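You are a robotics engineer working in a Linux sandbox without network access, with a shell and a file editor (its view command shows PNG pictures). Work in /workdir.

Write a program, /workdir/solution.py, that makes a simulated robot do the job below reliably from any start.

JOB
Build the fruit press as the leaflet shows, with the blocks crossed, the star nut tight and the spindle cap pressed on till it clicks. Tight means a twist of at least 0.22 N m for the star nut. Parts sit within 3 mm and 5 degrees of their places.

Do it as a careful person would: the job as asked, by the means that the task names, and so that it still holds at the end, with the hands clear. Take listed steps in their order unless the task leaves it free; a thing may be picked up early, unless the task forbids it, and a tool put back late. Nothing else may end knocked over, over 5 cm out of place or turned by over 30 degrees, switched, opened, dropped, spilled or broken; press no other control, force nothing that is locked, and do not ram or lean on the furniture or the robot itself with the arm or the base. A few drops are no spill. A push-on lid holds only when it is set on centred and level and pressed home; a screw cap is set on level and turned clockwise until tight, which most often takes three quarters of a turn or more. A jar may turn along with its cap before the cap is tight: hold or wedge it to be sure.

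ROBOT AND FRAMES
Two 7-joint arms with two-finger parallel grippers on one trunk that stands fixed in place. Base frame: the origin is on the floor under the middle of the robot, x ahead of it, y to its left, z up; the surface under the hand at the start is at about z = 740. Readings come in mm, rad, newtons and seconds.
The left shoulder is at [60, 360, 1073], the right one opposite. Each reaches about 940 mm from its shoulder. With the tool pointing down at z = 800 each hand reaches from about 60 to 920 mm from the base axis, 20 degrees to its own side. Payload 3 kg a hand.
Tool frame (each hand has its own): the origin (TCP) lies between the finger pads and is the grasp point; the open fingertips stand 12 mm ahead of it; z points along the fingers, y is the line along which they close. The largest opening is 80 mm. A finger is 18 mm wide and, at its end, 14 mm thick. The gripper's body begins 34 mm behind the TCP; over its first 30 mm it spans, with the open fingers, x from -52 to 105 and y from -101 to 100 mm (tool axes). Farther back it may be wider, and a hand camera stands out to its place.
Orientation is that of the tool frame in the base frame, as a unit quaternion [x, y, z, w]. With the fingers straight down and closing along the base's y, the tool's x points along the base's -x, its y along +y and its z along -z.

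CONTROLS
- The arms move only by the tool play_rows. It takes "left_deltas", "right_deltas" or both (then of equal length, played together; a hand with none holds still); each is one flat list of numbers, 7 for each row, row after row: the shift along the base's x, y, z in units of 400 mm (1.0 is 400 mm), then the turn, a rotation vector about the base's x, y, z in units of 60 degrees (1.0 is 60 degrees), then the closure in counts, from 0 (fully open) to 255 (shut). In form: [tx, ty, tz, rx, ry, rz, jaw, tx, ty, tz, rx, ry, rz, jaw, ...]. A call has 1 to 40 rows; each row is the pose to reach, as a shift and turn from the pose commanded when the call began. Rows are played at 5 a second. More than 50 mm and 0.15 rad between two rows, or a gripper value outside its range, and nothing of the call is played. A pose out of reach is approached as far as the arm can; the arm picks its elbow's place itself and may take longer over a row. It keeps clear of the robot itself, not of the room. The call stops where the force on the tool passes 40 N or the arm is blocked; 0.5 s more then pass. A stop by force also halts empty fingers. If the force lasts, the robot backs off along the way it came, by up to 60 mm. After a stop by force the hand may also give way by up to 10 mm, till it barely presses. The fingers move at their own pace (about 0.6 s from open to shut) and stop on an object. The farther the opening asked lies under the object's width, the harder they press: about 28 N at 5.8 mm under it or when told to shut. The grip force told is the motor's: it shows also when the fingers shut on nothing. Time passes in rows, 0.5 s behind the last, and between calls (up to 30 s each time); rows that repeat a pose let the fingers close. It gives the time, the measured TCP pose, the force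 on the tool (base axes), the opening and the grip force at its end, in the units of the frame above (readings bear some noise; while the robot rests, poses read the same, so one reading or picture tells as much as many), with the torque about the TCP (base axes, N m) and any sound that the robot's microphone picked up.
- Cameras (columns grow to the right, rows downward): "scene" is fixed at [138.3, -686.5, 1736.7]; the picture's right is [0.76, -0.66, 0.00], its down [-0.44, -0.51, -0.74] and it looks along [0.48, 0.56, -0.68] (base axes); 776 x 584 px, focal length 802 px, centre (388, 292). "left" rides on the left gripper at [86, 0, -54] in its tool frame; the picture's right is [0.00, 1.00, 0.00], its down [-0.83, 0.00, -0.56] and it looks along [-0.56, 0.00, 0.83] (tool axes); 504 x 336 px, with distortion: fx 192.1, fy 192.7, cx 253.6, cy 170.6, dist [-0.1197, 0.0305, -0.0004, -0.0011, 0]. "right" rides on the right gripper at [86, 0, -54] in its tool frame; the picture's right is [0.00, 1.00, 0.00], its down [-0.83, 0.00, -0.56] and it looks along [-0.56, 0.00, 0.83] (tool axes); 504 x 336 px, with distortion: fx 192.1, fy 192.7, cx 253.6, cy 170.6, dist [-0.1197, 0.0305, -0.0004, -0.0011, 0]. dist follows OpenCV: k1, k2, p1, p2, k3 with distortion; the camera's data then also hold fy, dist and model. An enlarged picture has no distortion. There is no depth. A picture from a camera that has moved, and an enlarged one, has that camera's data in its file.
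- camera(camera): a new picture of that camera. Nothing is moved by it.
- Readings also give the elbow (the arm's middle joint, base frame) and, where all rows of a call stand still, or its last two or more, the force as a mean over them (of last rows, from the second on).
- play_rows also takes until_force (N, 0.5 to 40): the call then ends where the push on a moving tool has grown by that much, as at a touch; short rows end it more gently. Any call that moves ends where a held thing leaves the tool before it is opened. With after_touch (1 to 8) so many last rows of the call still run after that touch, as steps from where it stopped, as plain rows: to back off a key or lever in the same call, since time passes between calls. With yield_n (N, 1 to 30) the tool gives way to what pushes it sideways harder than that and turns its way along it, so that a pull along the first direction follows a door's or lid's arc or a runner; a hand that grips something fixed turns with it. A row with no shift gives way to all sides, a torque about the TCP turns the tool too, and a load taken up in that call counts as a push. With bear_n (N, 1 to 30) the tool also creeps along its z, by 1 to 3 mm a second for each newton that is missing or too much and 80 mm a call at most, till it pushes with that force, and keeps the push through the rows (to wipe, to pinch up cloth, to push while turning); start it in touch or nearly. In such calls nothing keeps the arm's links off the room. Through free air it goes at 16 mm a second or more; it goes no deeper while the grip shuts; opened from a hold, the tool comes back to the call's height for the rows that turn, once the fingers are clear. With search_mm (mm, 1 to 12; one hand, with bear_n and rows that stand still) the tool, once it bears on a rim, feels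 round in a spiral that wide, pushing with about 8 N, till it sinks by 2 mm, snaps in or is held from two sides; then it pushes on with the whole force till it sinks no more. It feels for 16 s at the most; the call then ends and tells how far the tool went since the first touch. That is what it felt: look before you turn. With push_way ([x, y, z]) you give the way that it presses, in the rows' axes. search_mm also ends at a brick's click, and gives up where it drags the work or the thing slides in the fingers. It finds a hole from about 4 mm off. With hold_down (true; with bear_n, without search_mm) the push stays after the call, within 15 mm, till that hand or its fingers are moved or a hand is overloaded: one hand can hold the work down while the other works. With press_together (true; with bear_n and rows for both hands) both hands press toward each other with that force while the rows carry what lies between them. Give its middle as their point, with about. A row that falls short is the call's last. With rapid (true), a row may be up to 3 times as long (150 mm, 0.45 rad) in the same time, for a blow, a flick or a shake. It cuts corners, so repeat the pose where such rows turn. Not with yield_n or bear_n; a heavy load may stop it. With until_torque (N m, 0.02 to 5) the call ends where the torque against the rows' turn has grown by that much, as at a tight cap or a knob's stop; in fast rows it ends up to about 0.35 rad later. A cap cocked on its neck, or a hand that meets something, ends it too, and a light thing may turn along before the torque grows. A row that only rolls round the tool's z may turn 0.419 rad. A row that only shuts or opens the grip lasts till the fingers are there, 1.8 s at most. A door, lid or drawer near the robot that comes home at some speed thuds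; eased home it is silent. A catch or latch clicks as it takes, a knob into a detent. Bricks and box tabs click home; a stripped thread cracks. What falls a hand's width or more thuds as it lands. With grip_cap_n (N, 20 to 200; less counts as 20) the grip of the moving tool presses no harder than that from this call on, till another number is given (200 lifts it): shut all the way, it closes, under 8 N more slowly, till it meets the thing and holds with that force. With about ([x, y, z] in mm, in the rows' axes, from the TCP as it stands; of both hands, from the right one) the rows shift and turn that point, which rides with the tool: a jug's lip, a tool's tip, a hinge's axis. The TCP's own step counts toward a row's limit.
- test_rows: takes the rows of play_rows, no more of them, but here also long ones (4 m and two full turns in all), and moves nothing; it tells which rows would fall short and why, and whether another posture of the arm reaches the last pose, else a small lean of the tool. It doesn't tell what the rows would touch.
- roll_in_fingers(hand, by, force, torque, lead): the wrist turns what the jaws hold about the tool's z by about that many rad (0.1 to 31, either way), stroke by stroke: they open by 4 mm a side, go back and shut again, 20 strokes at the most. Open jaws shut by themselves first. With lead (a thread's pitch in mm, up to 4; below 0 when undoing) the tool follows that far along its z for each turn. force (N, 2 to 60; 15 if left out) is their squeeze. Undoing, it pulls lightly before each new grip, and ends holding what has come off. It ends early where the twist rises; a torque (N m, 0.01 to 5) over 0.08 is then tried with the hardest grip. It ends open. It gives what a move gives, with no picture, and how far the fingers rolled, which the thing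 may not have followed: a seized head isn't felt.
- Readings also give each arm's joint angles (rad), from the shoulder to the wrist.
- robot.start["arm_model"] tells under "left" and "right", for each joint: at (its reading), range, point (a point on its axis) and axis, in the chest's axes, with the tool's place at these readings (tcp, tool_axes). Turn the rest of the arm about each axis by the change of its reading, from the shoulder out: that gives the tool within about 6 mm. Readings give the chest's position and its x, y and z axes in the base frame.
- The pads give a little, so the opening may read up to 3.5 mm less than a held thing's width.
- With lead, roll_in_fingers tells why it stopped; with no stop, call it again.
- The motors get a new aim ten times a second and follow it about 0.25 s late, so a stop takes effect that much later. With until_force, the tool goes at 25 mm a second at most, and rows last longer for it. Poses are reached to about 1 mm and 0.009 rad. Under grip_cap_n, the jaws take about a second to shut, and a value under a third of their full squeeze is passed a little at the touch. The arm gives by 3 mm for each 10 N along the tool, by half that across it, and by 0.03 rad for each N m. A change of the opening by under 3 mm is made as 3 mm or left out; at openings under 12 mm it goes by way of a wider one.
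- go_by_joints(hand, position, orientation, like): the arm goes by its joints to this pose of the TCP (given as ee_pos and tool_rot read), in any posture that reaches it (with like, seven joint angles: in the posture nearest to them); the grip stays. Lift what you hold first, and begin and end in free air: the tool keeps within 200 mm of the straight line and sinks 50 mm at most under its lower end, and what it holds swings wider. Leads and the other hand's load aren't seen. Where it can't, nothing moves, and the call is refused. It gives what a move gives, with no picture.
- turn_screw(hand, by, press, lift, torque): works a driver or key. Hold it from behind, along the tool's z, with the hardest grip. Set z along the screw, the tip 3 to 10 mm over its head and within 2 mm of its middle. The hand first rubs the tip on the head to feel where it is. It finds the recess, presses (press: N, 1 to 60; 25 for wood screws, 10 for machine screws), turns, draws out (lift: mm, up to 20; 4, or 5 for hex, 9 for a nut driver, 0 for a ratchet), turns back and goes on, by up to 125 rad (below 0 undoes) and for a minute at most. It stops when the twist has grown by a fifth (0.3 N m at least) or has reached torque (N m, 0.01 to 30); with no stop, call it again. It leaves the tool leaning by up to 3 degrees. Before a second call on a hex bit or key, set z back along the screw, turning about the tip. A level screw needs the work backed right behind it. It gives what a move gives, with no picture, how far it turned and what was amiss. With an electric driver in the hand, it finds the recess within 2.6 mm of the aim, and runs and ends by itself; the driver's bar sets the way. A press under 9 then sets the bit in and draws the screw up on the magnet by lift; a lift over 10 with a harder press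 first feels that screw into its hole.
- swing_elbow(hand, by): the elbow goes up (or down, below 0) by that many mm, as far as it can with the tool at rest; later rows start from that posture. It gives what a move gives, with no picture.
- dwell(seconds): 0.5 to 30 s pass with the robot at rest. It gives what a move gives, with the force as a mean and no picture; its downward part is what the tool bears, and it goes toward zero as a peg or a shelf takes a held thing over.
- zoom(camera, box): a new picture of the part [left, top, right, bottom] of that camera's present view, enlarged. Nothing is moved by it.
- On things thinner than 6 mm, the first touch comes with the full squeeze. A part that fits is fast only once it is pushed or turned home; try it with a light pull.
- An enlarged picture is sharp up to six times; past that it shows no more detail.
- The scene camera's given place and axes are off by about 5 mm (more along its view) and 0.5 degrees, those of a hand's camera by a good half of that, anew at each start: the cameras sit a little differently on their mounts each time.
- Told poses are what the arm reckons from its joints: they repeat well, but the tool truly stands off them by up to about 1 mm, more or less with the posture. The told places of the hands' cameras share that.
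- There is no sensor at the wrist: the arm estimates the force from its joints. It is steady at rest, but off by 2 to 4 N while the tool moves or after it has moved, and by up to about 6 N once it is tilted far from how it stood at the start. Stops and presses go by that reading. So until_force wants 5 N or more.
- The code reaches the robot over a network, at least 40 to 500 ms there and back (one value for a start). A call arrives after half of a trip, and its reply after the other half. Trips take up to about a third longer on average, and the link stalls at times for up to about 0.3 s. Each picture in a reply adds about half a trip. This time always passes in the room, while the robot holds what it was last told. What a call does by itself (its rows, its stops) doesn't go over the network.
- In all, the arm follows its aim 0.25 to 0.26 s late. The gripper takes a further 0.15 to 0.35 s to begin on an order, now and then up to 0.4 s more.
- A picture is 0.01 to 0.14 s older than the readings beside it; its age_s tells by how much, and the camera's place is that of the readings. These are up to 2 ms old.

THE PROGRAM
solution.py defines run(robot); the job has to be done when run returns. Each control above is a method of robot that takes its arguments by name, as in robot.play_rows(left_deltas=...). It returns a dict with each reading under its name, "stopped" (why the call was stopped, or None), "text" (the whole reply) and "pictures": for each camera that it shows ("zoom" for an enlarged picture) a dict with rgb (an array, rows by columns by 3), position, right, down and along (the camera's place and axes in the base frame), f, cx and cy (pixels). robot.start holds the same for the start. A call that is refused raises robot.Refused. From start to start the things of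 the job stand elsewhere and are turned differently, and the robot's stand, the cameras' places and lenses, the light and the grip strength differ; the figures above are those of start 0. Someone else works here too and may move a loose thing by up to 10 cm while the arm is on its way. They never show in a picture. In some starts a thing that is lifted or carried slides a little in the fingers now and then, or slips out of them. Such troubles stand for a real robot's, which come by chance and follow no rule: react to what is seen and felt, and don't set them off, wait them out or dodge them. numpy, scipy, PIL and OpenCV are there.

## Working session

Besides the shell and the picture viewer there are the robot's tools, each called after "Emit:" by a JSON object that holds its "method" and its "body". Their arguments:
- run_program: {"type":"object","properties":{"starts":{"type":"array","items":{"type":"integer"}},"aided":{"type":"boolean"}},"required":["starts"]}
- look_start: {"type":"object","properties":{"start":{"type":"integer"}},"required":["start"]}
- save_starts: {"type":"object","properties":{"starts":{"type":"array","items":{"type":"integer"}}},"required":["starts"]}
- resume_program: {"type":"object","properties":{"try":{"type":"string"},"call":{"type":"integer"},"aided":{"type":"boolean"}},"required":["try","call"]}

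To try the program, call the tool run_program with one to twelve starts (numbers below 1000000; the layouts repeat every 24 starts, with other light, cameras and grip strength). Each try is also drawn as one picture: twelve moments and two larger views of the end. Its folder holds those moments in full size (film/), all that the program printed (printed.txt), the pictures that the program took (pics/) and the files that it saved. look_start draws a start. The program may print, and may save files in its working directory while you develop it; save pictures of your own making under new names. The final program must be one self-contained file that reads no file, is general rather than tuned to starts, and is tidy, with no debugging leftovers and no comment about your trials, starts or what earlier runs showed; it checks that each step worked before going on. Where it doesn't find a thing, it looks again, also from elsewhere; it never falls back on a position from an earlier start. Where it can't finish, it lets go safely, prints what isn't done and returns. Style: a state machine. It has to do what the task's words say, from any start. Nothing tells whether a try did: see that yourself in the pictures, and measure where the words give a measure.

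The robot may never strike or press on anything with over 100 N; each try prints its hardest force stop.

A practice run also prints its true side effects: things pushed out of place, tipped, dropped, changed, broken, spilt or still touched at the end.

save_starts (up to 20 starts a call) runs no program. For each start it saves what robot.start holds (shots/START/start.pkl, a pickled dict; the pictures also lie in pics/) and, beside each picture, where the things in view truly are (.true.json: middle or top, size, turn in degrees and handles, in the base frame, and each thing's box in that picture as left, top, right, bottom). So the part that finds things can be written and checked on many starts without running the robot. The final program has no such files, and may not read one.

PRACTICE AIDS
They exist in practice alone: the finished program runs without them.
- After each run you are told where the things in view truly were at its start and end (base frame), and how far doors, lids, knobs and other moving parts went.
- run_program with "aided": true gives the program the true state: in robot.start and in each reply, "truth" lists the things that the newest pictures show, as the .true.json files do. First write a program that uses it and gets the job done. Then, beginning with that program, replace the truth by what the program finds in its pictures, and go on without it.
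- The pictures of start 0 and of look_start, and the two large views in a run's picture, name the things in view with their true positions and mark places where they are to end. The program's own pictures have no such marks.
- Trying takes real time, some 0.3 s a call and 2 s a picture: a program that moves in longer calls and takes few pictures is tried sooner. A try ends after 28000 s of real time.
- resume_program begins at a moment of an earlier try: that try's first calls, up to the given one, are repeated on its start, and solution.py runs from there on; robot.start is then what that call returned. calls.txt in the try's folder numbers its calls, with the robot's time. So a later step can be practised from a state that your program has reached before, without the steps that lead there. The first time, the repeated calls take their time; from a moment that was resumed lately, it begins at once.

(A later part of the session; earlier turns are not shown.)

```bash
cd /workdir; cat src/d_arm.py; sed -n 296,303p src/h_builder.py; cat dev/x8.py; cat dev/mk.sh
```

```text
# ---------------------------------------------------------------------------------------------
# Arms

class Trouble(Exception):
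    """A step didn't go as planned; perhaps because a thing lies otherwise than was thought, or is gone."""

    def __init__(self, text, suspect=None, missing=None):
        super().__init__(text)
        self.suspect, self.missing = suspect, missing


WRIST_BACK, WRIST_ASIDE, MAX_STRETCH = 206.0, 88.0, 712.0
UPPER_ARM, FOREARM = 326.6, 392.8
LEAST_BEND = -0.33              # between the forearm and the tool
ROLL_RANGE = (-3.65, 2.05)      # of the last joint
ROLL_EXTRA = 0.2                # what the elbow adds at either end
FULL_OPENING = 80.0
SWING_HEIGHT = 1060.0           # where the hand needn't keep to a straight line
FOREARM_SECTION = np.vstack([at_height(circle(62 * np.cos(dip), 16), -62 * np.sin(dip)) for dip in rad([0, 25, 50, 75])])


class Arm:
    """One arm with its gripper and camera."""

    def __init__(self, robot, side):
        self.robot, self.side = robot, side
        self.model = robot.start["arm_model"][side]
        self.shoulder = np.add(robot.start["chest position"], self.model["point"][0])
        self.sense = 1.0 if side == "left" else -1.0
        self.lens = robot.start["pictures"][side]
        self.mount = np.eye(4)          # the true camera in the told one
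        self.calibrated = False
        self.offset = np.zeros(3)       # the camera's account of the TCP less the reading
        self.opening = FULL_OPENING
        self.heard = ""                 # the sounds during this arm's moves
        self.read(robot.start)
        self.home = self.tool

    def read(self, reply):
        self.reply = reply
        self.heard += str(reply.get("heard") or "")
        self.told = pose(reply[self.side + "_ee_pos"], Rotation.from_quat(reply[self.side + "_tool_rot"]).as_rotvec())
        self.joints = np.array(reply[self.side + "_joint angles"])
        self.roll = self.joints[6]
        self.width = reply[self.side + "_grip_width"]
        self.force = np.array(reply[self.side + "_contact_force"])
        self.torque = np.array(reply[self.side + "_ft_torque"])

    @property
    def tool(self):
        return shift(*self.offset) @ self.told

    @property
    def rest(self):
        return hand_pose((430, self.sense * 420, SWING_HEIGHT), -self.sense * PI / 2)

    @property
    def is_twisted(self):
        """Whether the upper arm or the forearm has rolled over, so that the joints would soon meet their ends."""
        return abs(self.joints[[2, 4]]).max() > 1.65

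    def bearing(self, point):
        return np.arctan2(point[1] - self.shoulder[1], point[0] - self.shoulder[0])

    def wrist(self, tools):
        """Where the forearm ends for poses, as long as it is unrolled."""
        axis, ray = tools[..., :3, 2], place_of(tools) - self.shoulder
        return place_of(tools) - WRIST_BACK * axis - WRIST_ASIDE * unit(ray - (ray * axis).sum(-1, keepdims=True) * axis)

    def forearm(self, tool):
        """Points on the forearm's underside, where it lies as low as it can. It bulges toward the other arm."""
        wrist = self.wrist(tool)
        inward = self.sense * unit(np.cross(tool[:3, 2], place_of(tool) - self.shoulder))
        return np.vstack([wrist + along * unit(self.shoulder - wrist) + aside * inward + FOREARM_SECTION
                          for along in (0, 50, 100, 150) for aside in (0, 75)])

    def posture(self, tools, near=sum(ROLL_RANGE) / 2):
        """Shoulder-to-wrist distance and last joint's angle for poses."""
        wrist = self.wrist(tools)
        x, y = (((wrist - place_of(tools)) * tools[..., :3, axis]).sum(-1) for axis in (0, 1))
        return norm(wrist - self.shoulder, axis=-1), near + wrap(self.sense * np.arctan2(y, x) - near)

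    def clockwise_room(self, tool):
        """How far the hand can turn clockwise from a pose."""
        roll = self.posture(tool)[1]
        return roll - ROLL_RANGE[0] if self.side == "left" else ROLL_RANGE[1] - roll

    def strain(self, tools):
        """0 for easy poses, more near the arm's limits and infinite beyond them."""
        stretch, roll = self.posture(tools)
        axis, line = tools[..., :3, 2], unit(self.wrist(tools) - self.shoulder)
        fold = np.clip((FOREARM ** 2 + stretch ** 2 - UPPER_ARM ** 2) / (2 * FOREARM * stretch), -1, 1)
        bend = np.arccos((axis * line).sum(-1)) - np.arccos(fold)
        swing = abs(unit(np.cross(axis, line))[..., 2])
        spare = np.minimum(roll - ROLL_RANGE[0], ROLL_RANGE[1] - roll)
        strain = (np.maximum(0, 1 - (MAX_STRETCH - stretch) / 40) + np.maximum(0, 1 - spare / 0.25) ** 2
                  + np.maximum(0, 1 - (bend - LEAST_BEND) / 0.18) + 8 * np.maximum(0, swing - 0.65) + abs(tools[..., 2, 1]))
        askew = (axis[..., 2] > -0.4) | (abs(tools[..., 2, 1]) > 0.45) | (swing > 0.85)
        return np.where((stretch > MAX_STRETCH) | (spare < -ROLL_EXTRA) | (bend < LEAST_BEND) | askew, np.inf, strain)

    def drawn_in(self, tool):
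        """The pose, drawn level toward the shoulder as far as it takes to reach it."""
        for _ in range(3):
            excess = max(0.0, self.posture(tool)[0] - MAX_STRETCH - 3)
            tool = shift(*excess * unit((self.shoulder - place_of(tool))[:2])) @ tool
        return tool

    def vantage(self, target, yaw, lean, distance, aside=0.0):
        """A pose of about that yaw whose camera has the target that far ahead, and that far toward the picture's top."""
        for _ in range(2):
            tool = hand_pose((0, 0, 0), yaw, lean)
            tool = self.drawn_in(shift(*target - apply(tool @ CAMERA_IN_TOOL, (0, -aside, distance))) @ tool)
            roll = self.posture(tool)[1]
            yaw += self.sense * (np.clip(roll, *ROLL_RANGE) - roll)
        return tool

    def heading(self, tool, *near):
        """The pose's yaw, unwound as the last joint has to be to get there."""
        rough = self.bearing(place_of(tool)) + self.sense * self.posture(tool, *near)[1]
        return rough + wrap(yaw_of(tool) - rough)

    def between(self, start, goal, pace=40.0, turn_pace=0.13):
        """Evenly spaced poses up to the goal, turning the way that the last joint allows."""
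        slight = norm(place_of(goal - start)[:2]) < 50 and apart(start, goal)[1] < 0.3
        yaws = self.heading(start, self.roll), self.heading(goal, self.roll) if slight else self.heading(goal)
        first, last = (pose(rotvec=(0, 0, -yaw)) @ end for yaw, end in zip(yaws, (start, goal)))
        tip = rotvec_of(last @ inv(first))
        distance = norm(place_of(goal) - place_of(start))
        count = int(max(distance / pace, np.hypot(yaws[1] - yaws[0], norm(tip)) / turn_pace)) + 1
        steps = []
        for share in np.arange(1, count + 1) / count:
            step = pose(rotvec=(0, 0, yaws[0] + share * (yaws[1] - yaws[0]))) @ pose(rotvec=share * tip) @ first
            step[:3, 3] = place_of(start) + share * (place_of(goal) - place_of(start))
            steps.append(self.drawn_in(step))
        return steps

    def play(self, steps, **options):
        """Plays poses as rows. Returns why the arm stopped early, or None."""
        closure, start = 255 * (1 - self.opening / FULL_OPENING), self.tool
        while steps:
            count = 1
            while count < min(len(steps), 40) and apart(start, steps[count])[1] < 2.9:
                count += 1
            batch, steps = steps[:count], steps[count:]
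            rows = [float(value) for step in batch for value in
                    (*(place_of(step) - place_of(start)) / 400, *rotvec_of(step @ inv(start)) / (PI / 3), closure)]
            self.read(self.robot.play_rows(**{self.side + "_deltas": rows}, **options))
            start = batch[-1]
            distance, angle = apart(self.tool, start)
            if self.reply["stopped"] or distance > 15 or angle > 0.1:
                return self.reply["stopped"] or "it fell short"
        return None

    def move(self, *goals, pace=40.0, **options):
        steps = []
        for start, goal in zip((self.tool, *goals), goals):
            steps += self.between(start, goal, pace)
            steps.append(steps[-1])
        return self.play(steps, **options)

    def require(self, stopped):
        if stopped:
            raise Trouble(f"the {self.side} arm stopped on its way: {stopped}")

    def go(self, *goals, **options):
        """A move through free air, which nothing may stop."""
        self.require(self.move(*goals, **options))

    def cruise(self, goal):
        """A long move through free air, in stages, with the elbow kept up."""
        steps = self.between(self.tool, goal)
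        for stage in np.array_split(steps, -(-len(steps) // 8)):
            self.require(self.play([*stage, stage[-1]]))
            self.raise_elbow()

    def rise_to(self, height):
        if self.tool[2, 3] < height - 5:
            self.move(shift(z=height - self.tool[2, 3]) @ self.tool, pace=25.0)

    def swing(self, goal=None):
        """Rises and goes by the joints into the plain posture, elbow up and forearm unrolled; on the spot without a goal."""
        self.rise_to(SWING_HEIGHT)
        end = self.tool if goal is None else goal
        plain = (-self.sense * self.bearing(self.wrist(end)), 0.4, 0.0, 1.9, 0.0, 0.7, self.posture(end)[1])
        try:
            self.read(self.robot.go_by_joints(hand=self.side, position=(place_of(end) - self.offset).tolist(),
                                              orientation=Rotation.from_matrix(end[:3, :3]).as_quat().tolist(),
                                              like=[float(angle) for angle in plain]))
            self.require(self.reply["stopped"])
        except self.robot.Refused:
            self.unroll()
            self.cruise(end)

    def unroll(self):
        """Bends the wrist and steers it round the forearm, with the TCP at rest, till the forearm is right side up."""
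        for _ in range(16):
            forearm, bend, roll = self.joints[4:]
            if abs(forearm) < 0.5:
                return
            back = -0.45 * np.sign(forearm) * (bend > 0.2)
            changes = back, np.clip(0.5 - bend, -0.3, 0.3) / 1.5, np.clip(roll - back, *ROLL_RANGE) - roll
            axes = [turn[:3, :3] @ axis for turn, axis in zip(self.link_turns(), self.model["axis"])][4:]
            self.play([pose(place_of(self.tool), share * np.dot(changes, axes)) @ shift(*-place_of(self.tool)) @ self.tool
                       for share in (0.25, 0.5, 0.75, 1, 1)])

    def link_turns(self):
        """How far each link has turned from the arm model's posture."""
        changes = (self.joints - self.model["at"])[:, None] * self.model["axis"]
        return accumulate((pose(rotvec=change) for change in changes), np.matmul)

    def screw(self, axis, angle, lead, pace, **options):
        """Turns clockwise round an upright axis, sinking by the lead for each turn."""
        turns = np.linspace(0, angle, int(angle / pace) + 2)[1:]
        steps = [upright(axis - (0, 0, lead * turn / (2 * PI)), -turn) @ shift(*-axis) @ self.tool for turn in turns]
        return self.play(steps + 2 * steps[-1:], **options)

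    def settle(self, goal, within):
        for _ in range(3):
            if norm(place_of(self.tool - goal) * (1, 1, 0.5)) < within:
                break
            self.go(goal, pace=10.0)

    def raise_elbow(self):
        """Swings the elbow back up if it has drifted round the line from shoulder to wrist, above all outward."""
        line = unit(apply(self.tool, (0, 0, -WRIST_BACK)) - self.shoulder)
        elbow = self.reply[self.side + "_elbow"] - self.shoulder
        aside = elbow - (elbow @ line) * line
        sag = norm(aside) * norm(line[:2]) - aside[2]
        if sag > 30 or (self.sense * np.cross(line, aside)[2] > 50 and self.sense * elbow[1] > 20):
            self.read(self.robot.swing_elbow(hand=self.side, by=float(1.3 * sag + 5)))

    def set_opening(self, opening, **options):
        self.opening = float(np.clip(opening, 0, FULL_OPENING))
        self.play([self.tool] * 3, **options)

    def spans(self, width):
        """Whether the shut jaws stand as they do on a thing of that width."""
        return width - 4.5 < self.width < width + 2

    def look(self, points, least=28.0):
        """An enlarged picture that holds the given points."""
        height, width = self.lens["rgb"].shape[:2]
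        seen = apply(inv(self.tool @ CAMERA_IN_TOOL @ self.mount), points)
        flat = seen[:, :2] / np.maximum(seen[:, 2:], 1.0)
        square = np.minimum((flat ** 2).sum(1, keepdims=True), 3.0)
        k1, k2 = self.lens["dist"][:2]
        pixels = flat * (1 + k1 * square + k2 * square ** 2) * self.lens["f"] + (self.lens["cx"], self.lens["cy"])
        low, high = np.clip([pixels.min(0), pixels.max(0)], 0, (width, height))
        half = np.array([width / height, 1.0])
        half = half * np.clip(((high - low) / 2 / half).max(), least, height / 2 - 0.01)
        middle = np.clip((low + high) / 2, half, (width, height) - half)
        box = [float(value) for value in (*(middle - half), *(middle + half))]
        view = View(self.robot.zoom(camera=self.side, box=box)["pictures"]["zoom"], self.mount, self.width)
        self.offset = place_of(view.tool) - place_of(self.told)
        return view



    def pick(self):
        job = self.job
        arm, thing, grip = job.arm, job.thing, job.grip
        planned, on_level = thing.pose, thing.kind is STAVE and thing.pose[2, 3] > TABLE + 5 and abs(thing.pose[2, 2]) > 0.999
        self.take_turn(arm)
        arm.opening = min(grip.width + grip.slack, FULL_OPENING)
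        try:
# experiment: forced drags
_choose = Builder.choose
PLAN = {}
def forced(self, thing, lean, path, yaw=None, which=0):
    rel = self.bench.relief(without=thing)
    ts = [t for t in self.planner.touches(thing, rel) if t.grip is TOUCHES[lean] and t.arm.side == 'left']
    ts = [t for t in ts if (norm((place_of(t.pose) - thing.middle)[:2]) > 10) == bool(which)] or ts
    ts = [t for t in ts if all(hold_at(t.arm, t.grip, [shift(*p) @ t.pose], rel, -TOUCH_GAP) for p in path)]
    t = cheapest(ts)
    if t is None: LOG('!! no touch', thing.kind.name, lean); return None
    return Job(thing, t.arm, Grip(inv(thing.pose) @ t.pose @ t.grip.tool, 0, 0), thing.pose, shift(*path[-1]) @ thing.pose, path=np.array(path, float))
def line(*legs):
    out = [np.zeros(3)]
    for dx, dy, n in legs:
        for _ in range(n): out.append(out[-1] + (dx, dy, 0))
    return out
def choose(self):
    b = self.bench
    if not self.calibrated() or b.rack.pose is None or self.held is not None: return _choose(self)
    k = PLAN.setdefault('k', 0); self.patience = 30
    if RESUME and 'thing' not in PLAN: PLAN['thing'] = self.job.thing
    last = PLAN.get('thing')
    if last is not None and last.pose is None:
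        last = PLAN['thing'] = next((t for t in b.loose[::-1] if t.kind is last.kind), None)
    if last is not None and last.doubtful: self.suspect = last; return State.EXAMINE
    if last is not None and PLAN.get('want') is not None:
        LOG('!! RESULT', last.kind.name, 'wanted', P(PLAN['want']), 'got', P(last.pose), 'miss', (last.middle - Thing(last.kind, PLAN['want']).middle).round(1), 'turn %.0f' % np.degrees(apart(last.pose, PLAN['want'])[1])); PLAN['want'] = None
    PLAN['k'] += 1; R = place_of(b.rack.pose)
    stave = next(t for t in b.loose if t.kind is STAVE) if k < 3 else last
    if k in (0, 1):
        return State.CHOOSE
        th = next(t for t in b.loose if t.kind is (NUT, WASHER)[k])
        job = self.planner.dragging_job(th) or forced(self, th, 3 - k, line((-10 if th.pose[0, 3] > 700 else 10, 0, 4)))
    elif k == 2:
        th = min((t for t in b.loose if t.kind is STAVE), key=lambda t: t.pose[0, 3] - t.pose[1, 3]); rel = b.relief(without=th)
        lie = STAVE_FLAT if b.frame.pose[1, 3] > 50 else STAVE_ON_EDGE
        turning = [Hold(0.0, arm, grip, None) for arm in self.planner.arms[:1] for grip in STAVE.grips]
        takes = [t for t in self.planner.takes(th, STAVE.grips[2:]) if t.arm.side == 'left']
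        job = self.planner.set_aside(th, takes, turning, lies=[lie])
    elif k < 9:
        th = last
        if abs(th.pose[2, 2]) > 0.5: return State.LEAVE
        s = 1 if th.middle[1] < R[1] else -1
        job = forced(self, th, (2, 2, 2, 2, 3, 1)[k - 3], line((0, 10 * s, 5), (-10, 10 * s, 1)) if k % 2 else line((0, 10 * s, 5), (10, 10 * s, 1)), which=0)
    else: return State.LEAVE
    if job is None: return State.CHOOSE
    PLAN['thing'], PLAN['want'] = job.thing, job.target
    self.job, self.suspect, job.thing.pose = job, job.thing, job.start
    return State.PICK
Builder.choose = choose

if RESUME: PLAN['k'] = 3
_drag = Builder.drag
def drag(self):
    arm, thing, path = self.job.arm, self.job.thing, self.job.path
    mode = PLAN['n'] = PLAN.get('n', -1) + 1
    arm.move(shift(z=-TOUCH_GAP - 8) @ arm.tool, pace=1.5, until_force=7)
    start = arm.tool; depth = (4, 0, 6, 0, 4, 2)[mode]
    LOG('!! MODE', mode, depth)
    opts = {} if depth else dict(bear_n=10, push_way=[0, 0, -1]) if mode == 1 else dict(bear_n=10)
    for i in range(len(path) - 1):
        if not depth: start[2, 3] = arm.tool[2, 3]
        arm.play([shift(*way - (0, 0, depth)) @ start for way in np.linspace(path[i], path[i + 1], 4)], **opts)
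    arm.go(shift(z=HOVER) @ arm.tool, pace=15.0)
    thing.pose = shift(*path[-1] * 0.7) @ thing.pose
    self.look_at(arm, thing, 30, 2)
    return State.CHOOSE
Builder.drag = drag
#!/bin/bash
# mk.sh [final | config-lines-file]
cd /workdir
if [ "$1" = final ]; then cat src/*.py > solution.py; else
python - "$@" <<'PY'
import sys,glob
s=''.join(open(f).read() for f in sorted(glob.glob('src/*.py')))
cfg='\n'.join(open(a).read() if a.endswith('.py') else ("RESUME=%r"%('/workdir/'+a) if a.endswith('.pkl') else a) for a in sys.argv[1:])
open('solution.py','w').write(s+open('dev/hooks.py').read().replace('#CONFIG',cfg))
PY
fi
python -m py_compile solution.py
```

```bash
cd /workdir; cat src/g_plan.py; cat src/f_bench.py
```

```text
# ---------------------------------------------------------------------------------------------
# Planning

HOVER = 60.0
ELBOW_ROOM = 150.0      # round the frame's axis, where no small part should lie
SMALL = (WASHER, NUT, CAP)
DRAGS = lattice(span(240, 10), span(240, 10))[:, :3]      # the shifts that a drag may pass through; the middle one is none
DRAG_LINKS = KDTree(DRAGS).sparse_distance_matrix(KDTree(DRAGS), 15).tocsr()
UNDERSIDE = FRAME_KIND.skin[FRAME_KIND.skin[:, 2] < 52] + (0, 0, 3)


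@dataclass
class Hold:
    """A way to have a hand on a thing at some place."""
    cost: float
    arm: Arm
    grip: Grip
    pose: np.ndarray        # the twin of the thing's pose that the grip refers to


@dataclass
class Job:
    """One thing to be carried to one place."""
    thing: Thing
    arm: Arm
    grip: Grip
    start: np.ndarray       # the twin of the thing's pose that the grip refers to
    target: np.ndarray      # the thing's pose at the end; in the frame's axes if it is built in
    step: Step = None
    cost: float = 0.0
    tries: int = 0
    gaugings: int = 0
    path: np.ndarray = None     # the shifts by which it gets there, if it is dragged

    @classmethod
    def joining(cls, thing, take, leave, step=None, axes=np.eye(4)):
        return cls(thing, take.arm, take.grip, take.pose, inv(axes) @ leave.pose, step, take.cost + leave.cost + take.grip.cost)


def cheapest(options):
    return min((option for option in options if option and option.cost < np.inf),
               key=lambda option: option.cost, default=None)


def hold_at(arm, grip, twins, relief, low=0.0, high=HOVER):
    """The easiest of the twins for this grip, with the hand between these two lifts."""
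    tools, best = np.array(twins) @ grip.tool, None
    costs = np.maximum(*(arm.strain(shift(z=lift) @ tools) for lift in (low, high))) + 0.02 * abs(arm.posture(tools)[1] + PI / 2)
    for index in np.argsort(costs):
        if costs[index] < (best.cost if best else np.inf):
            points = np.vstack([apply(twins[index], grip.skin), arm.forearm(tools[index])]) + (0, 0, low)
            best = cheapest([best, Hold(costs[index] + relief.crowding(points), arm, grip, twins[index])])
    return best


def swept(start, goal):
    """Points that the frame's underside passes through when it is drawn from one pose to the other."""
    return np.vstack([apply(start, UNDERSIDE) + share * place_of(goal - start) * (1, 1, 0) for share in np.linspace(0.1, 1, 10)])


class Planner:
    """Chooses hands, grips and places."""

    def __init__(self, bench, arms):
        self.bench, self.arms = bench, arms

    def holds(self, twins, relief, grips, low=0.0, high=HOVER, shunned=()):
        found = []
        for grip in grips:
            fresh = [twin for twin in twins if all(apart(twin @ grip.tool, tool)[1] > 0.2 for tool in shunned)]
            found += [hold_at(arm, grip, fresh, relief, low, high) for arm in self.arms if fresh]
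        return sorted(filter(None, found), key=lambda hold: hold.cost + hold.grip.cost)

    def takes(self, thing, grips=None):
        twins, relief = thing.kind.likenesses(thing.pose), self.bench.relief(without=thing)
        return self.holds(twins, relief, grips or thing.kind.grips, shunned=thing.shunned)

    def seatings(self, step, frame, relief, grips=None):
        grips = grips or [grip for grip in step.kind.grips if grip.builds]
        return self.holds(step.kind.twins(frame @ step.seat), relief, grips, step.slide, step.entry - step.seat[2, 3] + 25)

    def next_job(self):
        """Builds in a part of the first open step, or else sets one where that can be done."""
        bench, relief, steps = self.bench, self.bench.relief(), self.bench.next_steps()
        seatings = {step: self.seatings(step, bench.frame.pose, relief) for step in steps}
        takes = {thing: self.takes(thing) for thing in bench.loose if thing.kind is steps[0].kind}
        job = cheapest(Job.joining(thing, take, leave, step, bench.frame.pose)
                       for step in seatings for leave in seatings[step] for thing in takes for take in takes[thing]
                       if take.arm is leave.arm and take.grip is leave.grip)
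        if job is None or job.cost > 4.5:
            aside = cheapest(self.set_aside(thing, takes[thing], sum(seatings.values(), [])) for thing in takes)
            job = aside if aside and (job is None or aside.cost + 3 < job.cost) else job
        return job or cheapest(self.toward_raising(thing) for thing in takes if any(seatings.values()))

    def toward_raising(self, thing):
        """A job that turns a toppled thing over, or shifts it into the open, so that it can be set upright."""
        kind = thing.kind
        if not kind.toppled or thing.pose[2, 2] > 0.8:
            return None
        turning = [Hold(0.0, arm, grip, None) for arm in self.arms for grip in kind.grips]
        raising = [hold for hold in turning if abs(hold.grip.tool[2, 1]) < 0.1]
        return (self.set_aside(thing, self.takes(thing), raising, lies=kind.toppled)
                or self.set_aside(thing, self.takes(thing, kind.shifting_grips), turning, lies=kind.toppled))

    def reseat(self, job, grip):
        """Chooses the seat anew for a part that is held in that grip. Tells whether there is one."""
        frame, relief = self.bench.frame.pose, self.bench.relief(without=job.thing)
        best = cheapest(Job.joining(job.thing, leave, leave, step, frame) for step in self.bench.next_steps()
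                        for leave in self.seatings(step, frame, relief, [grip]) if leave.arm is job.arm)
        if best:
            job.step, job.target = best.step, best.target
        return best is not None

    def spare_place(self, job):
        """Where the held thing can be put down on bare surface, or None."""
        relief, kind = self.bench.relief(without=job.thing), job.thing.kind
        places = [twin for spot, lie in self.bare_places(kind, kind.lies, relief, [self.bench.frame.pose])
                  if norm(place_of(spot - job.target)[:2]) > 50 for twin in kind.likenesses(spot @ lie.pose)]
        hold = hold_at(job.arm, job.grip, places, relief, 3) if places else None
        return hold and hold.pose

    def wrench_hold(self, nut):
        """The hold on the star nut that allows the longest stroke."""
        holds = [Hold(arm.strain(tool) - arm.clockwise_room(tool), arm, WRENCH, twin)
                 for arm in self.arms for twin in NUT.twins(nut.pose) for tool in [twin @ WRENCH.tool]
                 if arm.strain(shift(z=30) @ tool) < 1]
        if not holds:
            raise Trouble("no hand can turn the star nut")
        return cheapest(holds)

    def bare_places(self, kind, lies, relief, frames):
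        """Turned spots and lies that give a part bare surface under and round it, away from these poses of the frame."""
        bench = self.bench
        spots = COARSE.points(TABLE + 2)[::10, ::10][bench.room[::10, ::10] > 22]
        spots[:, 2] = np.maximum(relief.height(spots), spots[:, 2])
        x, y, z = (spots - place_of(bench.rack.pose)).T
        for spot in spots[(x < 30) & (y > np.maximum(x + 80, 0) - 690) & (y < 220) & (z < 2)]:
            for lie in lies if all(norm((spot - place_of(frame))[:2]) > 170 for frame in frames) else ():
                for yaw in np.arange(0, lie.period or 0.1, rad(30)):
                    foot = at_height(apply(upright(spot, yaw) @ lie.pose, kind.skin)[:, :2], spot[2] + 1)
                    if bench.room[COARSE.cells(foot)].min() > 8 and foot[:, 0].min() > bench.front and relief.overlap(foot, 12) < 0:
                        yield upright(spot, yaw), lie

    def set_aside(self, thing, takes, sequels, frame=None, lies=None):
        """A job that leaves the thing where a hold like one of the sequels can take it, also once the frame has that pose."""
        if not takes or not sequels:
            return None
        frames = [self.bench.frame.pose] + ([] if frame is None else [frame])
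        kind, best = thing.kind, None
        relief = self.bench.relief(without=thing, besides=[Thing(FRAME_KIND, frames[-1])])
        later = {(hold.arm, hold.grip): hold.cost + hold.grip.cost for hold in sequels[::-1]}
        lies = lies or [kind.lies[0], *(lie for lie in kind.lies if lie.slant)]
        for spot, lie in self.bare_places(kind, lies, relief, frames):
            room = self.bench.room[COARSE.cells(apply(spot @ lie.pose, kind.skin))].min()
            detour = norm(place_of(spot) - thing.middle) / 1000 + 10 / max(room, 8)
            tipped = kind.likenesses(spot @ pose((0, 0, 6 * abs(lie.slant)), (0, lie.slant, 0)) @ lie.pose)
            job = cheapest(leave and Job.joining(thing, take, leave) for take in takes[:4]
                           for leave in [hold_at(take.arm, take.grip, tipped, relief)])
            if job and (best is None or job.cost + detour + min(later.values()) < best.cost):
                job.cost += detour + min((cost + again.cost for (arm, grip), cost in later.items()
                                          if (again := hold_at(arm, grip, kind.likenesses(spot @ lie.pose), relief))), default=np.inf)
                best = cheapest([best, job])
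        return best

    def dragging_job(self, thing):
        """A job that draws a low thing, which no hand can take where it lies, over the surface to where one can."""
        kind, relief, grips = thing.kind, self.bench.relief(without=thing), thing.kind.grips + thing.kind.shifting_grips
        if np.ptp(apply(thing.pose, kind.skin)[:, 2]) > 50 or self.takes(thing, grips):
            return None
        tolls, touches, routes, best = self.sliding_tolls(thing, relief), self.touches(thing, relief), [], None
        for touch in touches:
            tool = shift(z=-TOUCH_GAP) @ touch.pose @ touch.grip.tool
            tools = np.tile(tool, (len(DRAGS), 1, 1))
            tools[:, :3, 3] += DRAGS
            hands = np.vstack([apply(tool, hand_skin(0))[::3], touch.arm.forearm(tool)[::2]]) + DRAGS[:, None]
            extra = touch.arm.strain(tools) / 100 + sum(toll * (relief.height(hands, margin) > hands[..., 2]).any(1)
                                                       for margin, toll in ((6, 0.05), (1, 1e3)))
            routes.append(dijkstra(DRAG_LINKS.multiply(np.minimum(tolls + extra, 1e3)), indices=len(DRAGS) // 2,
                                   return_predecessors=True))
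        costs = np.array([touch.cost + route[0] for touch, route in zip(touches, routes)] or [tolls + np.inf])
        for node in sorted(np.flatnonzero(~(DRAGS % 30).any(1)), key=costs.min(0).item):
            choice, goal = costs[:, node].argmin(), shift(*DRAGS[node]) @ thing.pose
            if costs[choice, node] > (best.cost if best else 100):
                break
            for take in self.holds(kind.likenesses(goal), relief, grips)[:1]:
                touch, nodes = touches[choice], [node]
                while nodes[0] != len(DRAGS) // 2:
                    nodes.insert(0, routes[choice][1][nodes[0]])
                grip, cost = Grip(inv(thing.pose) @ touch.pose @ touch.grip.tool, 0, 0), costs[choice, node] + take.cost
                best = cheapest([best, Job(thing, touch.arm, grip, thing.pose, goal, cost=cost + take.grip.cost, path=DRAGS[nodes])])
        return best

    def sliding_tolls(self, thing, relief):
        """What a mm of way costs at each of the drag's shifts; more where the thing meets edges that nothing known explains."""
        bench, points = self.bench, apply(thing.pose, thing.kind.skin)
        feet = at_height((0.85 * points + 0.15 * thing.middle)[::4, :2], points[:, 2].min() + 6) + DRAGS[:, None]
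        blocked = (relief.height(feet) > feet[..., 2]).mean(1)
        strange = (bench.room[COARSE.cells(feet)] == 0) & (bench.relief().height(feet, 12) <= TABLE)
        passable = (blocked <= blocked[len(DRAGS) // 2]) & (feet[..., 0].min(1) > bench.front + 8)
        return np.where(passable, 0.01 + 0.3 * strange.mean(1) + blocked, np.inf)

    def touches(self, thing, relief):
        """The ways to have shut fingertips over the middle or an end of the thing's top."""
        points = apply(thing.pose, thing.kind.skin)
        top = points[points[:, 2] > points[:, 2].max() - 3]
        spot = np.append(top[:, :2].mean(0), top[:, 2].max())
        end = max(top - spot, key=norm) * (0.7, 0.7, 0)
        return [Hold(hold.cost + hold.grip.cost + norm(aside) / 30, hold.arm, hold.grip, hold.pose)
                for aside in (0 * end, end, -end) for yaw in np.arange(16) * PI / 8
                for hold in self.holds([upright(spot + aside, yaw)], relief, TOUCHES, -TOUCH_GAP, shunned=thing.shunned)]

    def frame_place(self):
        """Where the frame should be drawn to for the hands to reach all of it, and to have room beside it."""
        bench, here = self.bench, self.bench.frame.pose
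        moves = lattice(-np.arange(0, 221, 10), span(42, 7))[:, :3]
        moves = moves[abs(moves[:, 1]) <= -0.6 * moves[:, 0]]
        places = np.array([shift(*move) @ here for move in moves])
        small = [thing for thing in bench.loose if thing.kind in SMALL]
        relief = Relief([thing for thing in bench.things(without=bench.frame) if thing not in small])
        tracks = apply(here, at_height(FEET, 0)) + np.linspace(0, 1, 12)[:, None, None, None] * moves[:, None]
        room = bench.room[COARSE.cells(tracks)]
        for thing, reach in [(bench.frame, 112), *((thing, 60) for thing in small)]:
            room[norm((tracks - place_of(thing.pose))[..., :2], axis=-1) < reach] = 30
        room = room.min((0, 2))
        slant = wrap(np.arctan2(moves[:, 1], moves[:, 0]) - yaw_of(here), FRAME_KIND.period)
        costs = norm(moves, axis=1) / 400 * (1 + 3 * abs(slant)) - np.minimum(room, 30) / 30
        costs += [relief.crowding(swept(here, place)) for place in places]
        costs[(room < 16) | (tracks[-1, ..., 0].min(1) < bench.front + 10)] = np.inf
        costs[~moves.any(1)] = -1.5
        for kind in (HALF_PLATE, STAVE, BLOCK):
            grip, parts = kind.grips[0], [thing.pose for thing in bench.loose if thing.kind is kind]
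            if not parts:
                continue
            arm = min(self.arms, key=lambda arm: norm(place_of(np.mean(parts, axis=0)) - arm.shoulder))
            hands = np.vstack([apply(min(kind.twins(part), key=lambda twin: arm.posture(twin @ grip.tool)[0]), grip.skin)
                               for part in parts])
            gaps = KDTree(hands[hands[:, 2] < TABLE + 150, :2]).query(place_of(places)[:, :2])[0]
            costs += np.maximum(0, 80 - gaps) / 3
            for step in STEPS:
                if step.kind is kind and step not in bench.built:
                    tools = np.array([places @ twin @ grip.tool for twin in kind.twins(step.seat)])
                    strains = np.maximum(*(arm.strain(shift(8, 0, lift) @ tools) for lift in (0, 75))).min(0)
                    costs += 0.3 * np.minimum(strains, 5) ** 2
        places = places[np.argsort(costs)[:min(30, np.isfinite(costs).sum()) or 1]]
        return next((place for place in places if self.leaves_in_reach(place, small)), places[0])

    def leaves_in_reach(self, frame, things):
        """Whether those of the things that needn't make way can still be taken once the press is built at that pose."""
        press = [Thing(FRAME_KIND, frame), *(Thing(STAVE, frame @ step.seat) for step in STEPS if step.kind is STAVE)]
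        relief = Relief([self.bench.rack, *press])
        return all(self.holds(thing.kind.twins(thing.pose), relief, thing.kind.grips) for thing in things
                   if norm((thing.middle - place_of(frame))[:2]) > ELBOW_ROOM)

    def arranging_job(self, goal):
        """Clears the frame's way of small parts, then draws the frame to the goal; None once it is there."""
        bench, frame = self.bench, self.bench.frame
        way = place_of(goal - frame.pose) * (1, 1, 0)
        if way[0] > -15:
            return None
        for thing in bench.loose:
            if thing.kind in SMALL and (norm((thing.middle - place_of(goal))[:2]) <= ELBOW_ROOM
                                        or Relief([thing]).overlap(swept(frame.pose, goal), 12) > 0):
                step = next(step for step in STEPS if step.kind is thing.kind)
                job = self.set_aside(thing, self.takes(thing), self.seatings(step, goal, Relief([])), goal)
                if job:
                    return job
        near, far = Relief([thing for thing in bench.things() if thing is not frame]), bench.relief(without=frame)
        jobs = []
        for twin in FRAME_KIND.twins(frame.pose):
            slant = abs(wrap(yaw_of(twin) - np.arctan2(way[1], way[0])))
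            for take in self.holds([twin], near, FRAME_KIND.grips) if slant < rad(40) else ():
                leave = hold_at(take.arm, take.grip, [shift(*way) @ twin], far)
                if leave:
                    grip = Grip(inv(frame.pose) @ twin @ take.grip.tool, take.grip.width, take.grip.slack)
                    cost = take.cost + leave.cost + 4 * slant
                    jobs.append(Job(frame, take.arm, grip, frame.pose, shift(*way) @ frame.pose, cost=cost))
        return cheapest(jobs)


# ---------------------------------------------------------------------------------------------
# The bench: what stands where

TABLE, BOARD = 740.0, 750.0
FINE, COARSE = Plan((360, -720), (1060, 860), 1.0), Plan((480, -600), (1000, 640), 2.0)


def disc(radius):
    return cv2.getStructuringElement(cv2.MORPH_ELLIPSE, (2 * round(radius) + 1,) * 2)


class Relief:
    """How high the given things reach over each spot of the table."""

    MARGINS = (0, 1, 3, 6, 12)

    def __init__(self, things):
        heights = np.full(FINE.x.shape, TABLE, np.float32)
        pieces = [apply(thing.pose, np.vstack([at_height(corners, z) for z in levels]))
                  for thing in things for corners, *levels in thing.kind.shape.pieces]
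        for corners in sorted(pieces, key=lambda corners: corners[:, 2].max()):
            outline = np.round(16 * (corners[:, :2] - FINE.low) / FINE.cell)[:, ::-1].astype(np.int32)
            cv2.fillConvexPoly(heights, cv2.convexHull(outline), float(corners[:, 2].max()), shift=4)
        self.grown = {margin: cv2.dilate(heights, disc(margin)) for margin in self.MARGINS}

    def height(self, points, margin=0):
        return self.grown[margin][FINE.cells(points)]

    def overlap(self, points, margin):
        """How far the points have to rise to clear everything that is within the margin sideways."""
        return float((self.height(points, margin) - points[:, 2]).max())

    def crowding(self, points):
        """0 for points that have room, more for tight ones and infinite for those that touch."""
        for margin, cost in ((12, 0.0), (6, 0.3), (3, 0.8), (1, 2.0), (0, 4.0)):
            if self.overlap(points, margin) < 0:
                return cost
        return np.inf


class Bench:
    """The frame, the rack, the loose parts and the ones built in."""

    def __init__(self):
        self.frame, self.rack = Thing(FRAME_KIND, None), Thing(RACK_KIND, None)
        self.loose = []
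        self.built = {}                                 # step: fitted part
        self.vanished = []                              # things as they were last thought to stand
        self.tight = self.clicked = False
        self.room = np.zeros(COARSE.x.shape)            # how far bare surface extends round each spot

    @property
    def front(self):
        """How near to the robot the table is known to come."""
        return apply(self.rack.pose, RACK.bounds)[:, 0].min() - 10

    def press(self):
        return [] if self.frame.pose is None else [self.frame, *self.built.values()]

    def things(self, without=None):
        things = [*([] if without is self.frame else self.press()), self.rack, *self.loose]
        return [thing for thing in things if thing is not without and thing.pose is not None]

    def forget(self, thing):
        if thing in self.loose:
            self.loose.remove(thing)
        self.vanished.append(Thing(thing.kind, thing.pose, examined=thing.examined))
        thing.pose = None

    def relief(self, without=None, besides=()):
        surroundings = [] if self.rack.pose is None else [Thing(SURROUNDINGS, self.rack.pose)]
        return Relief([*self.things(without), *besides, *surroundings])

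    def screens(self, point, without=None, within=220.0):
        return [(thing.kind.shape, thing.pose) for thing in self.things(without)
                if norm((place_of(thing.pose) - point)[:2]) < within]

    def next_steps(self):
        """The open steps of the lowest number."""
        steps = [step for step in STEPS if step not in self.built]
        return [step for step in steps if step.number == steps[0].number]

    def lacking(self, kind):
        needed = sum(step.kind is kind and step not in self.built for step in STEPS)
        return needed - sum(thing.kind is kind for thing in self.loose)

    def note_room(self, view):
        """Marks the surface that this view from above shows without any edge."""
        points = COARSE.points(TABLE + 4)
        flat = np.log(sample(view.image, view.pixels(points), cv2.BORDER_REPLICATE) + 25)
        slope = np.hypot(*(norm(cv2.Sobel(flat, cv2.CV_32F, *order), axis=2) for order in ((1, 0), (0, 1)))) / 8
        bare = (slope < 0.13) & view.sees(points.reshape(-1, 3), margin=4).reshape(slope.shape)
        room = COARSE.cell * cv2.distanceTransform(np.pad(bare, 1).astype(np.uint8), cv2.DIST_L2, 5)[1:-1, 1:-1]
        self.room = np.maximum(self.room, room)

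    def sightings(self, kind, views, count, lie=None, least=None):
        """Where things of this kind seem to rest in that lie, the likeliest first."""
        relief, found, lie = self.relief(), [], lie or kind.lies[0]
        sketch, highest = sketch_of(kind.shape, lie.pose), BOARD + (3 if least is None else 23)
        for view in views:
            for spot in proposals(view, sketch, lie.period, TABLE + 5, count):
                support = BOARD if kind is FULL_RACK else max(relief.height(place_of(spot), 6), TABLE + 2)
                guess, screens = view.at_level(spot, support) @ lie.pose, self.screens(place_of(spot))
                if support > highest or view.sees(apply(guess, kind.shape.points), screens).mean() < 0.6:
                    continue
                sighting = locate(view, kind.shape, guess, 4, 8, 0.08 if lie.period else 0, screens)
                if kind.tint is None or kind.tint(view.colours(apply(sighting.pose, kind.spots))):
                    sighting.pose = view.at_level(sighting.pose @ inv(lie.pose), support) @ lie.pose
                    found.append(sighting)
        return sorted((sighting for sighting in found if sighting.score >= (least or kind.least)), key=lambda s: -s.score)

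    def is_paler_than_rack(self, thing, views):
        points = apply(thing.pose, thing.kind.skin)
        top = points[points[:, 2] > points[:, 2].max() - 0.5]
        top, rack = (top + top.mean(0)) / 2, apply(self.rack.pose, RACK_SPOTS)
        ratios = [np.median(view.colours(top)[:, 1]) / np.median(view.colours(rack[view.sees(rack)])[:, 1] + 1)
                  for view in views if view.sees(top).all() and view.sees(rack).mean() > 0.3]
        return np.median(ratios or 9.0) > 1.35

    def credit(self, thing, views):
        """How well the thing's whole outline shows in the best two views; less where one was sought in vain."""
        middle = thing.middle
        found = [locate(view, thing.kind.shape, thing.pose, 4, 0, 0.05, self.screens(middle))
                 for view in views if view.holds(view.pixels(middle))]
        merits = sorted((sighting.score + sighting.closure) / 2 for sighting in found
                        if sighting.count > 0.5 * max(other.count for other in found))
        doubts = [0.03 if other.examined else 0.15 for other in self.vanished
                  if other.kind is thing.kind and norm(other.middle - middle) < 15]
        return np.mean(merits[-2:] or 0.0) - sum(doubts)

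    def is_vacant(self, thing):
        points = apply(thing.pose, thing.kind.skin)
        inner = thing.middle + 0.85 * (points - thing.middle)
        return np.mean(self.relief().height(inner) > points[:, 2].min() + 11) < 0.1

    def find_frame(self, views):
        for sighting in self.sightings(FRAME_KIND, views, 2)[:1]:
            def spout_redness(where):
                spout = apply(where, SPOUT)
                seen = [redness(view.colours(spout))[view.sees(spout, [(FRAME, where)], -8)] for view in views]
                return np.concatenate([*seen, [0.0]]).mean()
            self.frame.pose = max(FRAME_KIND.twins(sighting.pose), key=spout_redness)

    def find_rack(self, views):
        """Finds the rack with its staves still in it."""
        for sighting in self.sightings(FULL_RACK, views, 2)[:1]:
            self.rack.pose = max((sighting.pose @ upright((0, 0, 0), turn) for turn in (0, PI)),
                                 key=lambda where: sum(locate(view, RACK, where, 4).evidence for view in views))
            self.loose += [Thing(STAVE, self.rack.pose @ slot) for slot in RACK_SLOTS]

    def find_parts(self, views):
        """Finds parts that stand upright, staves apart."""
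        for kind in (DRAIN, HALF_PLATE, BLOCK, NUT, WASHER, CAP):
            for sighting in self.sightings(kind, views, 6) if self.lacking(kind) else ():
                thing = Thing(kind, sighting.pose, doubtful=bool(self.vanished))
                if self.lacking(kind) and self.is_vacant(thing):
                    self.loose.append(thing)

    def find_stray(self, kind, views):
        """Finds a part that may have fallen, toppled or come to lean on something."""
        things = [Thing(kind, sighting.pose) for lie in kind.lies for sighting in self.sightings(kind, views, 24, lie, 0.4)]
        things = [thing for thing in things if self.is_vacant(thing)]
        if kind is STAVE:
            things += [thing for slot in RACK_SLOTS for thing in [Thing(kind, self.rack.pose @ slot)]
                       if all(norm(other.middle - thing.middle) > 20 for other in self.loose)]
            things = [thing for thing in things if self.is_paler_than_rack(thing, views)]
        credits = [self.credit(thing, views) for thing in things]
        if max(credits, default=0.0) > 0.5:
            self.loose.append(things[np.argmax(credits)])
            self.loose[-1].doubtful = True
```

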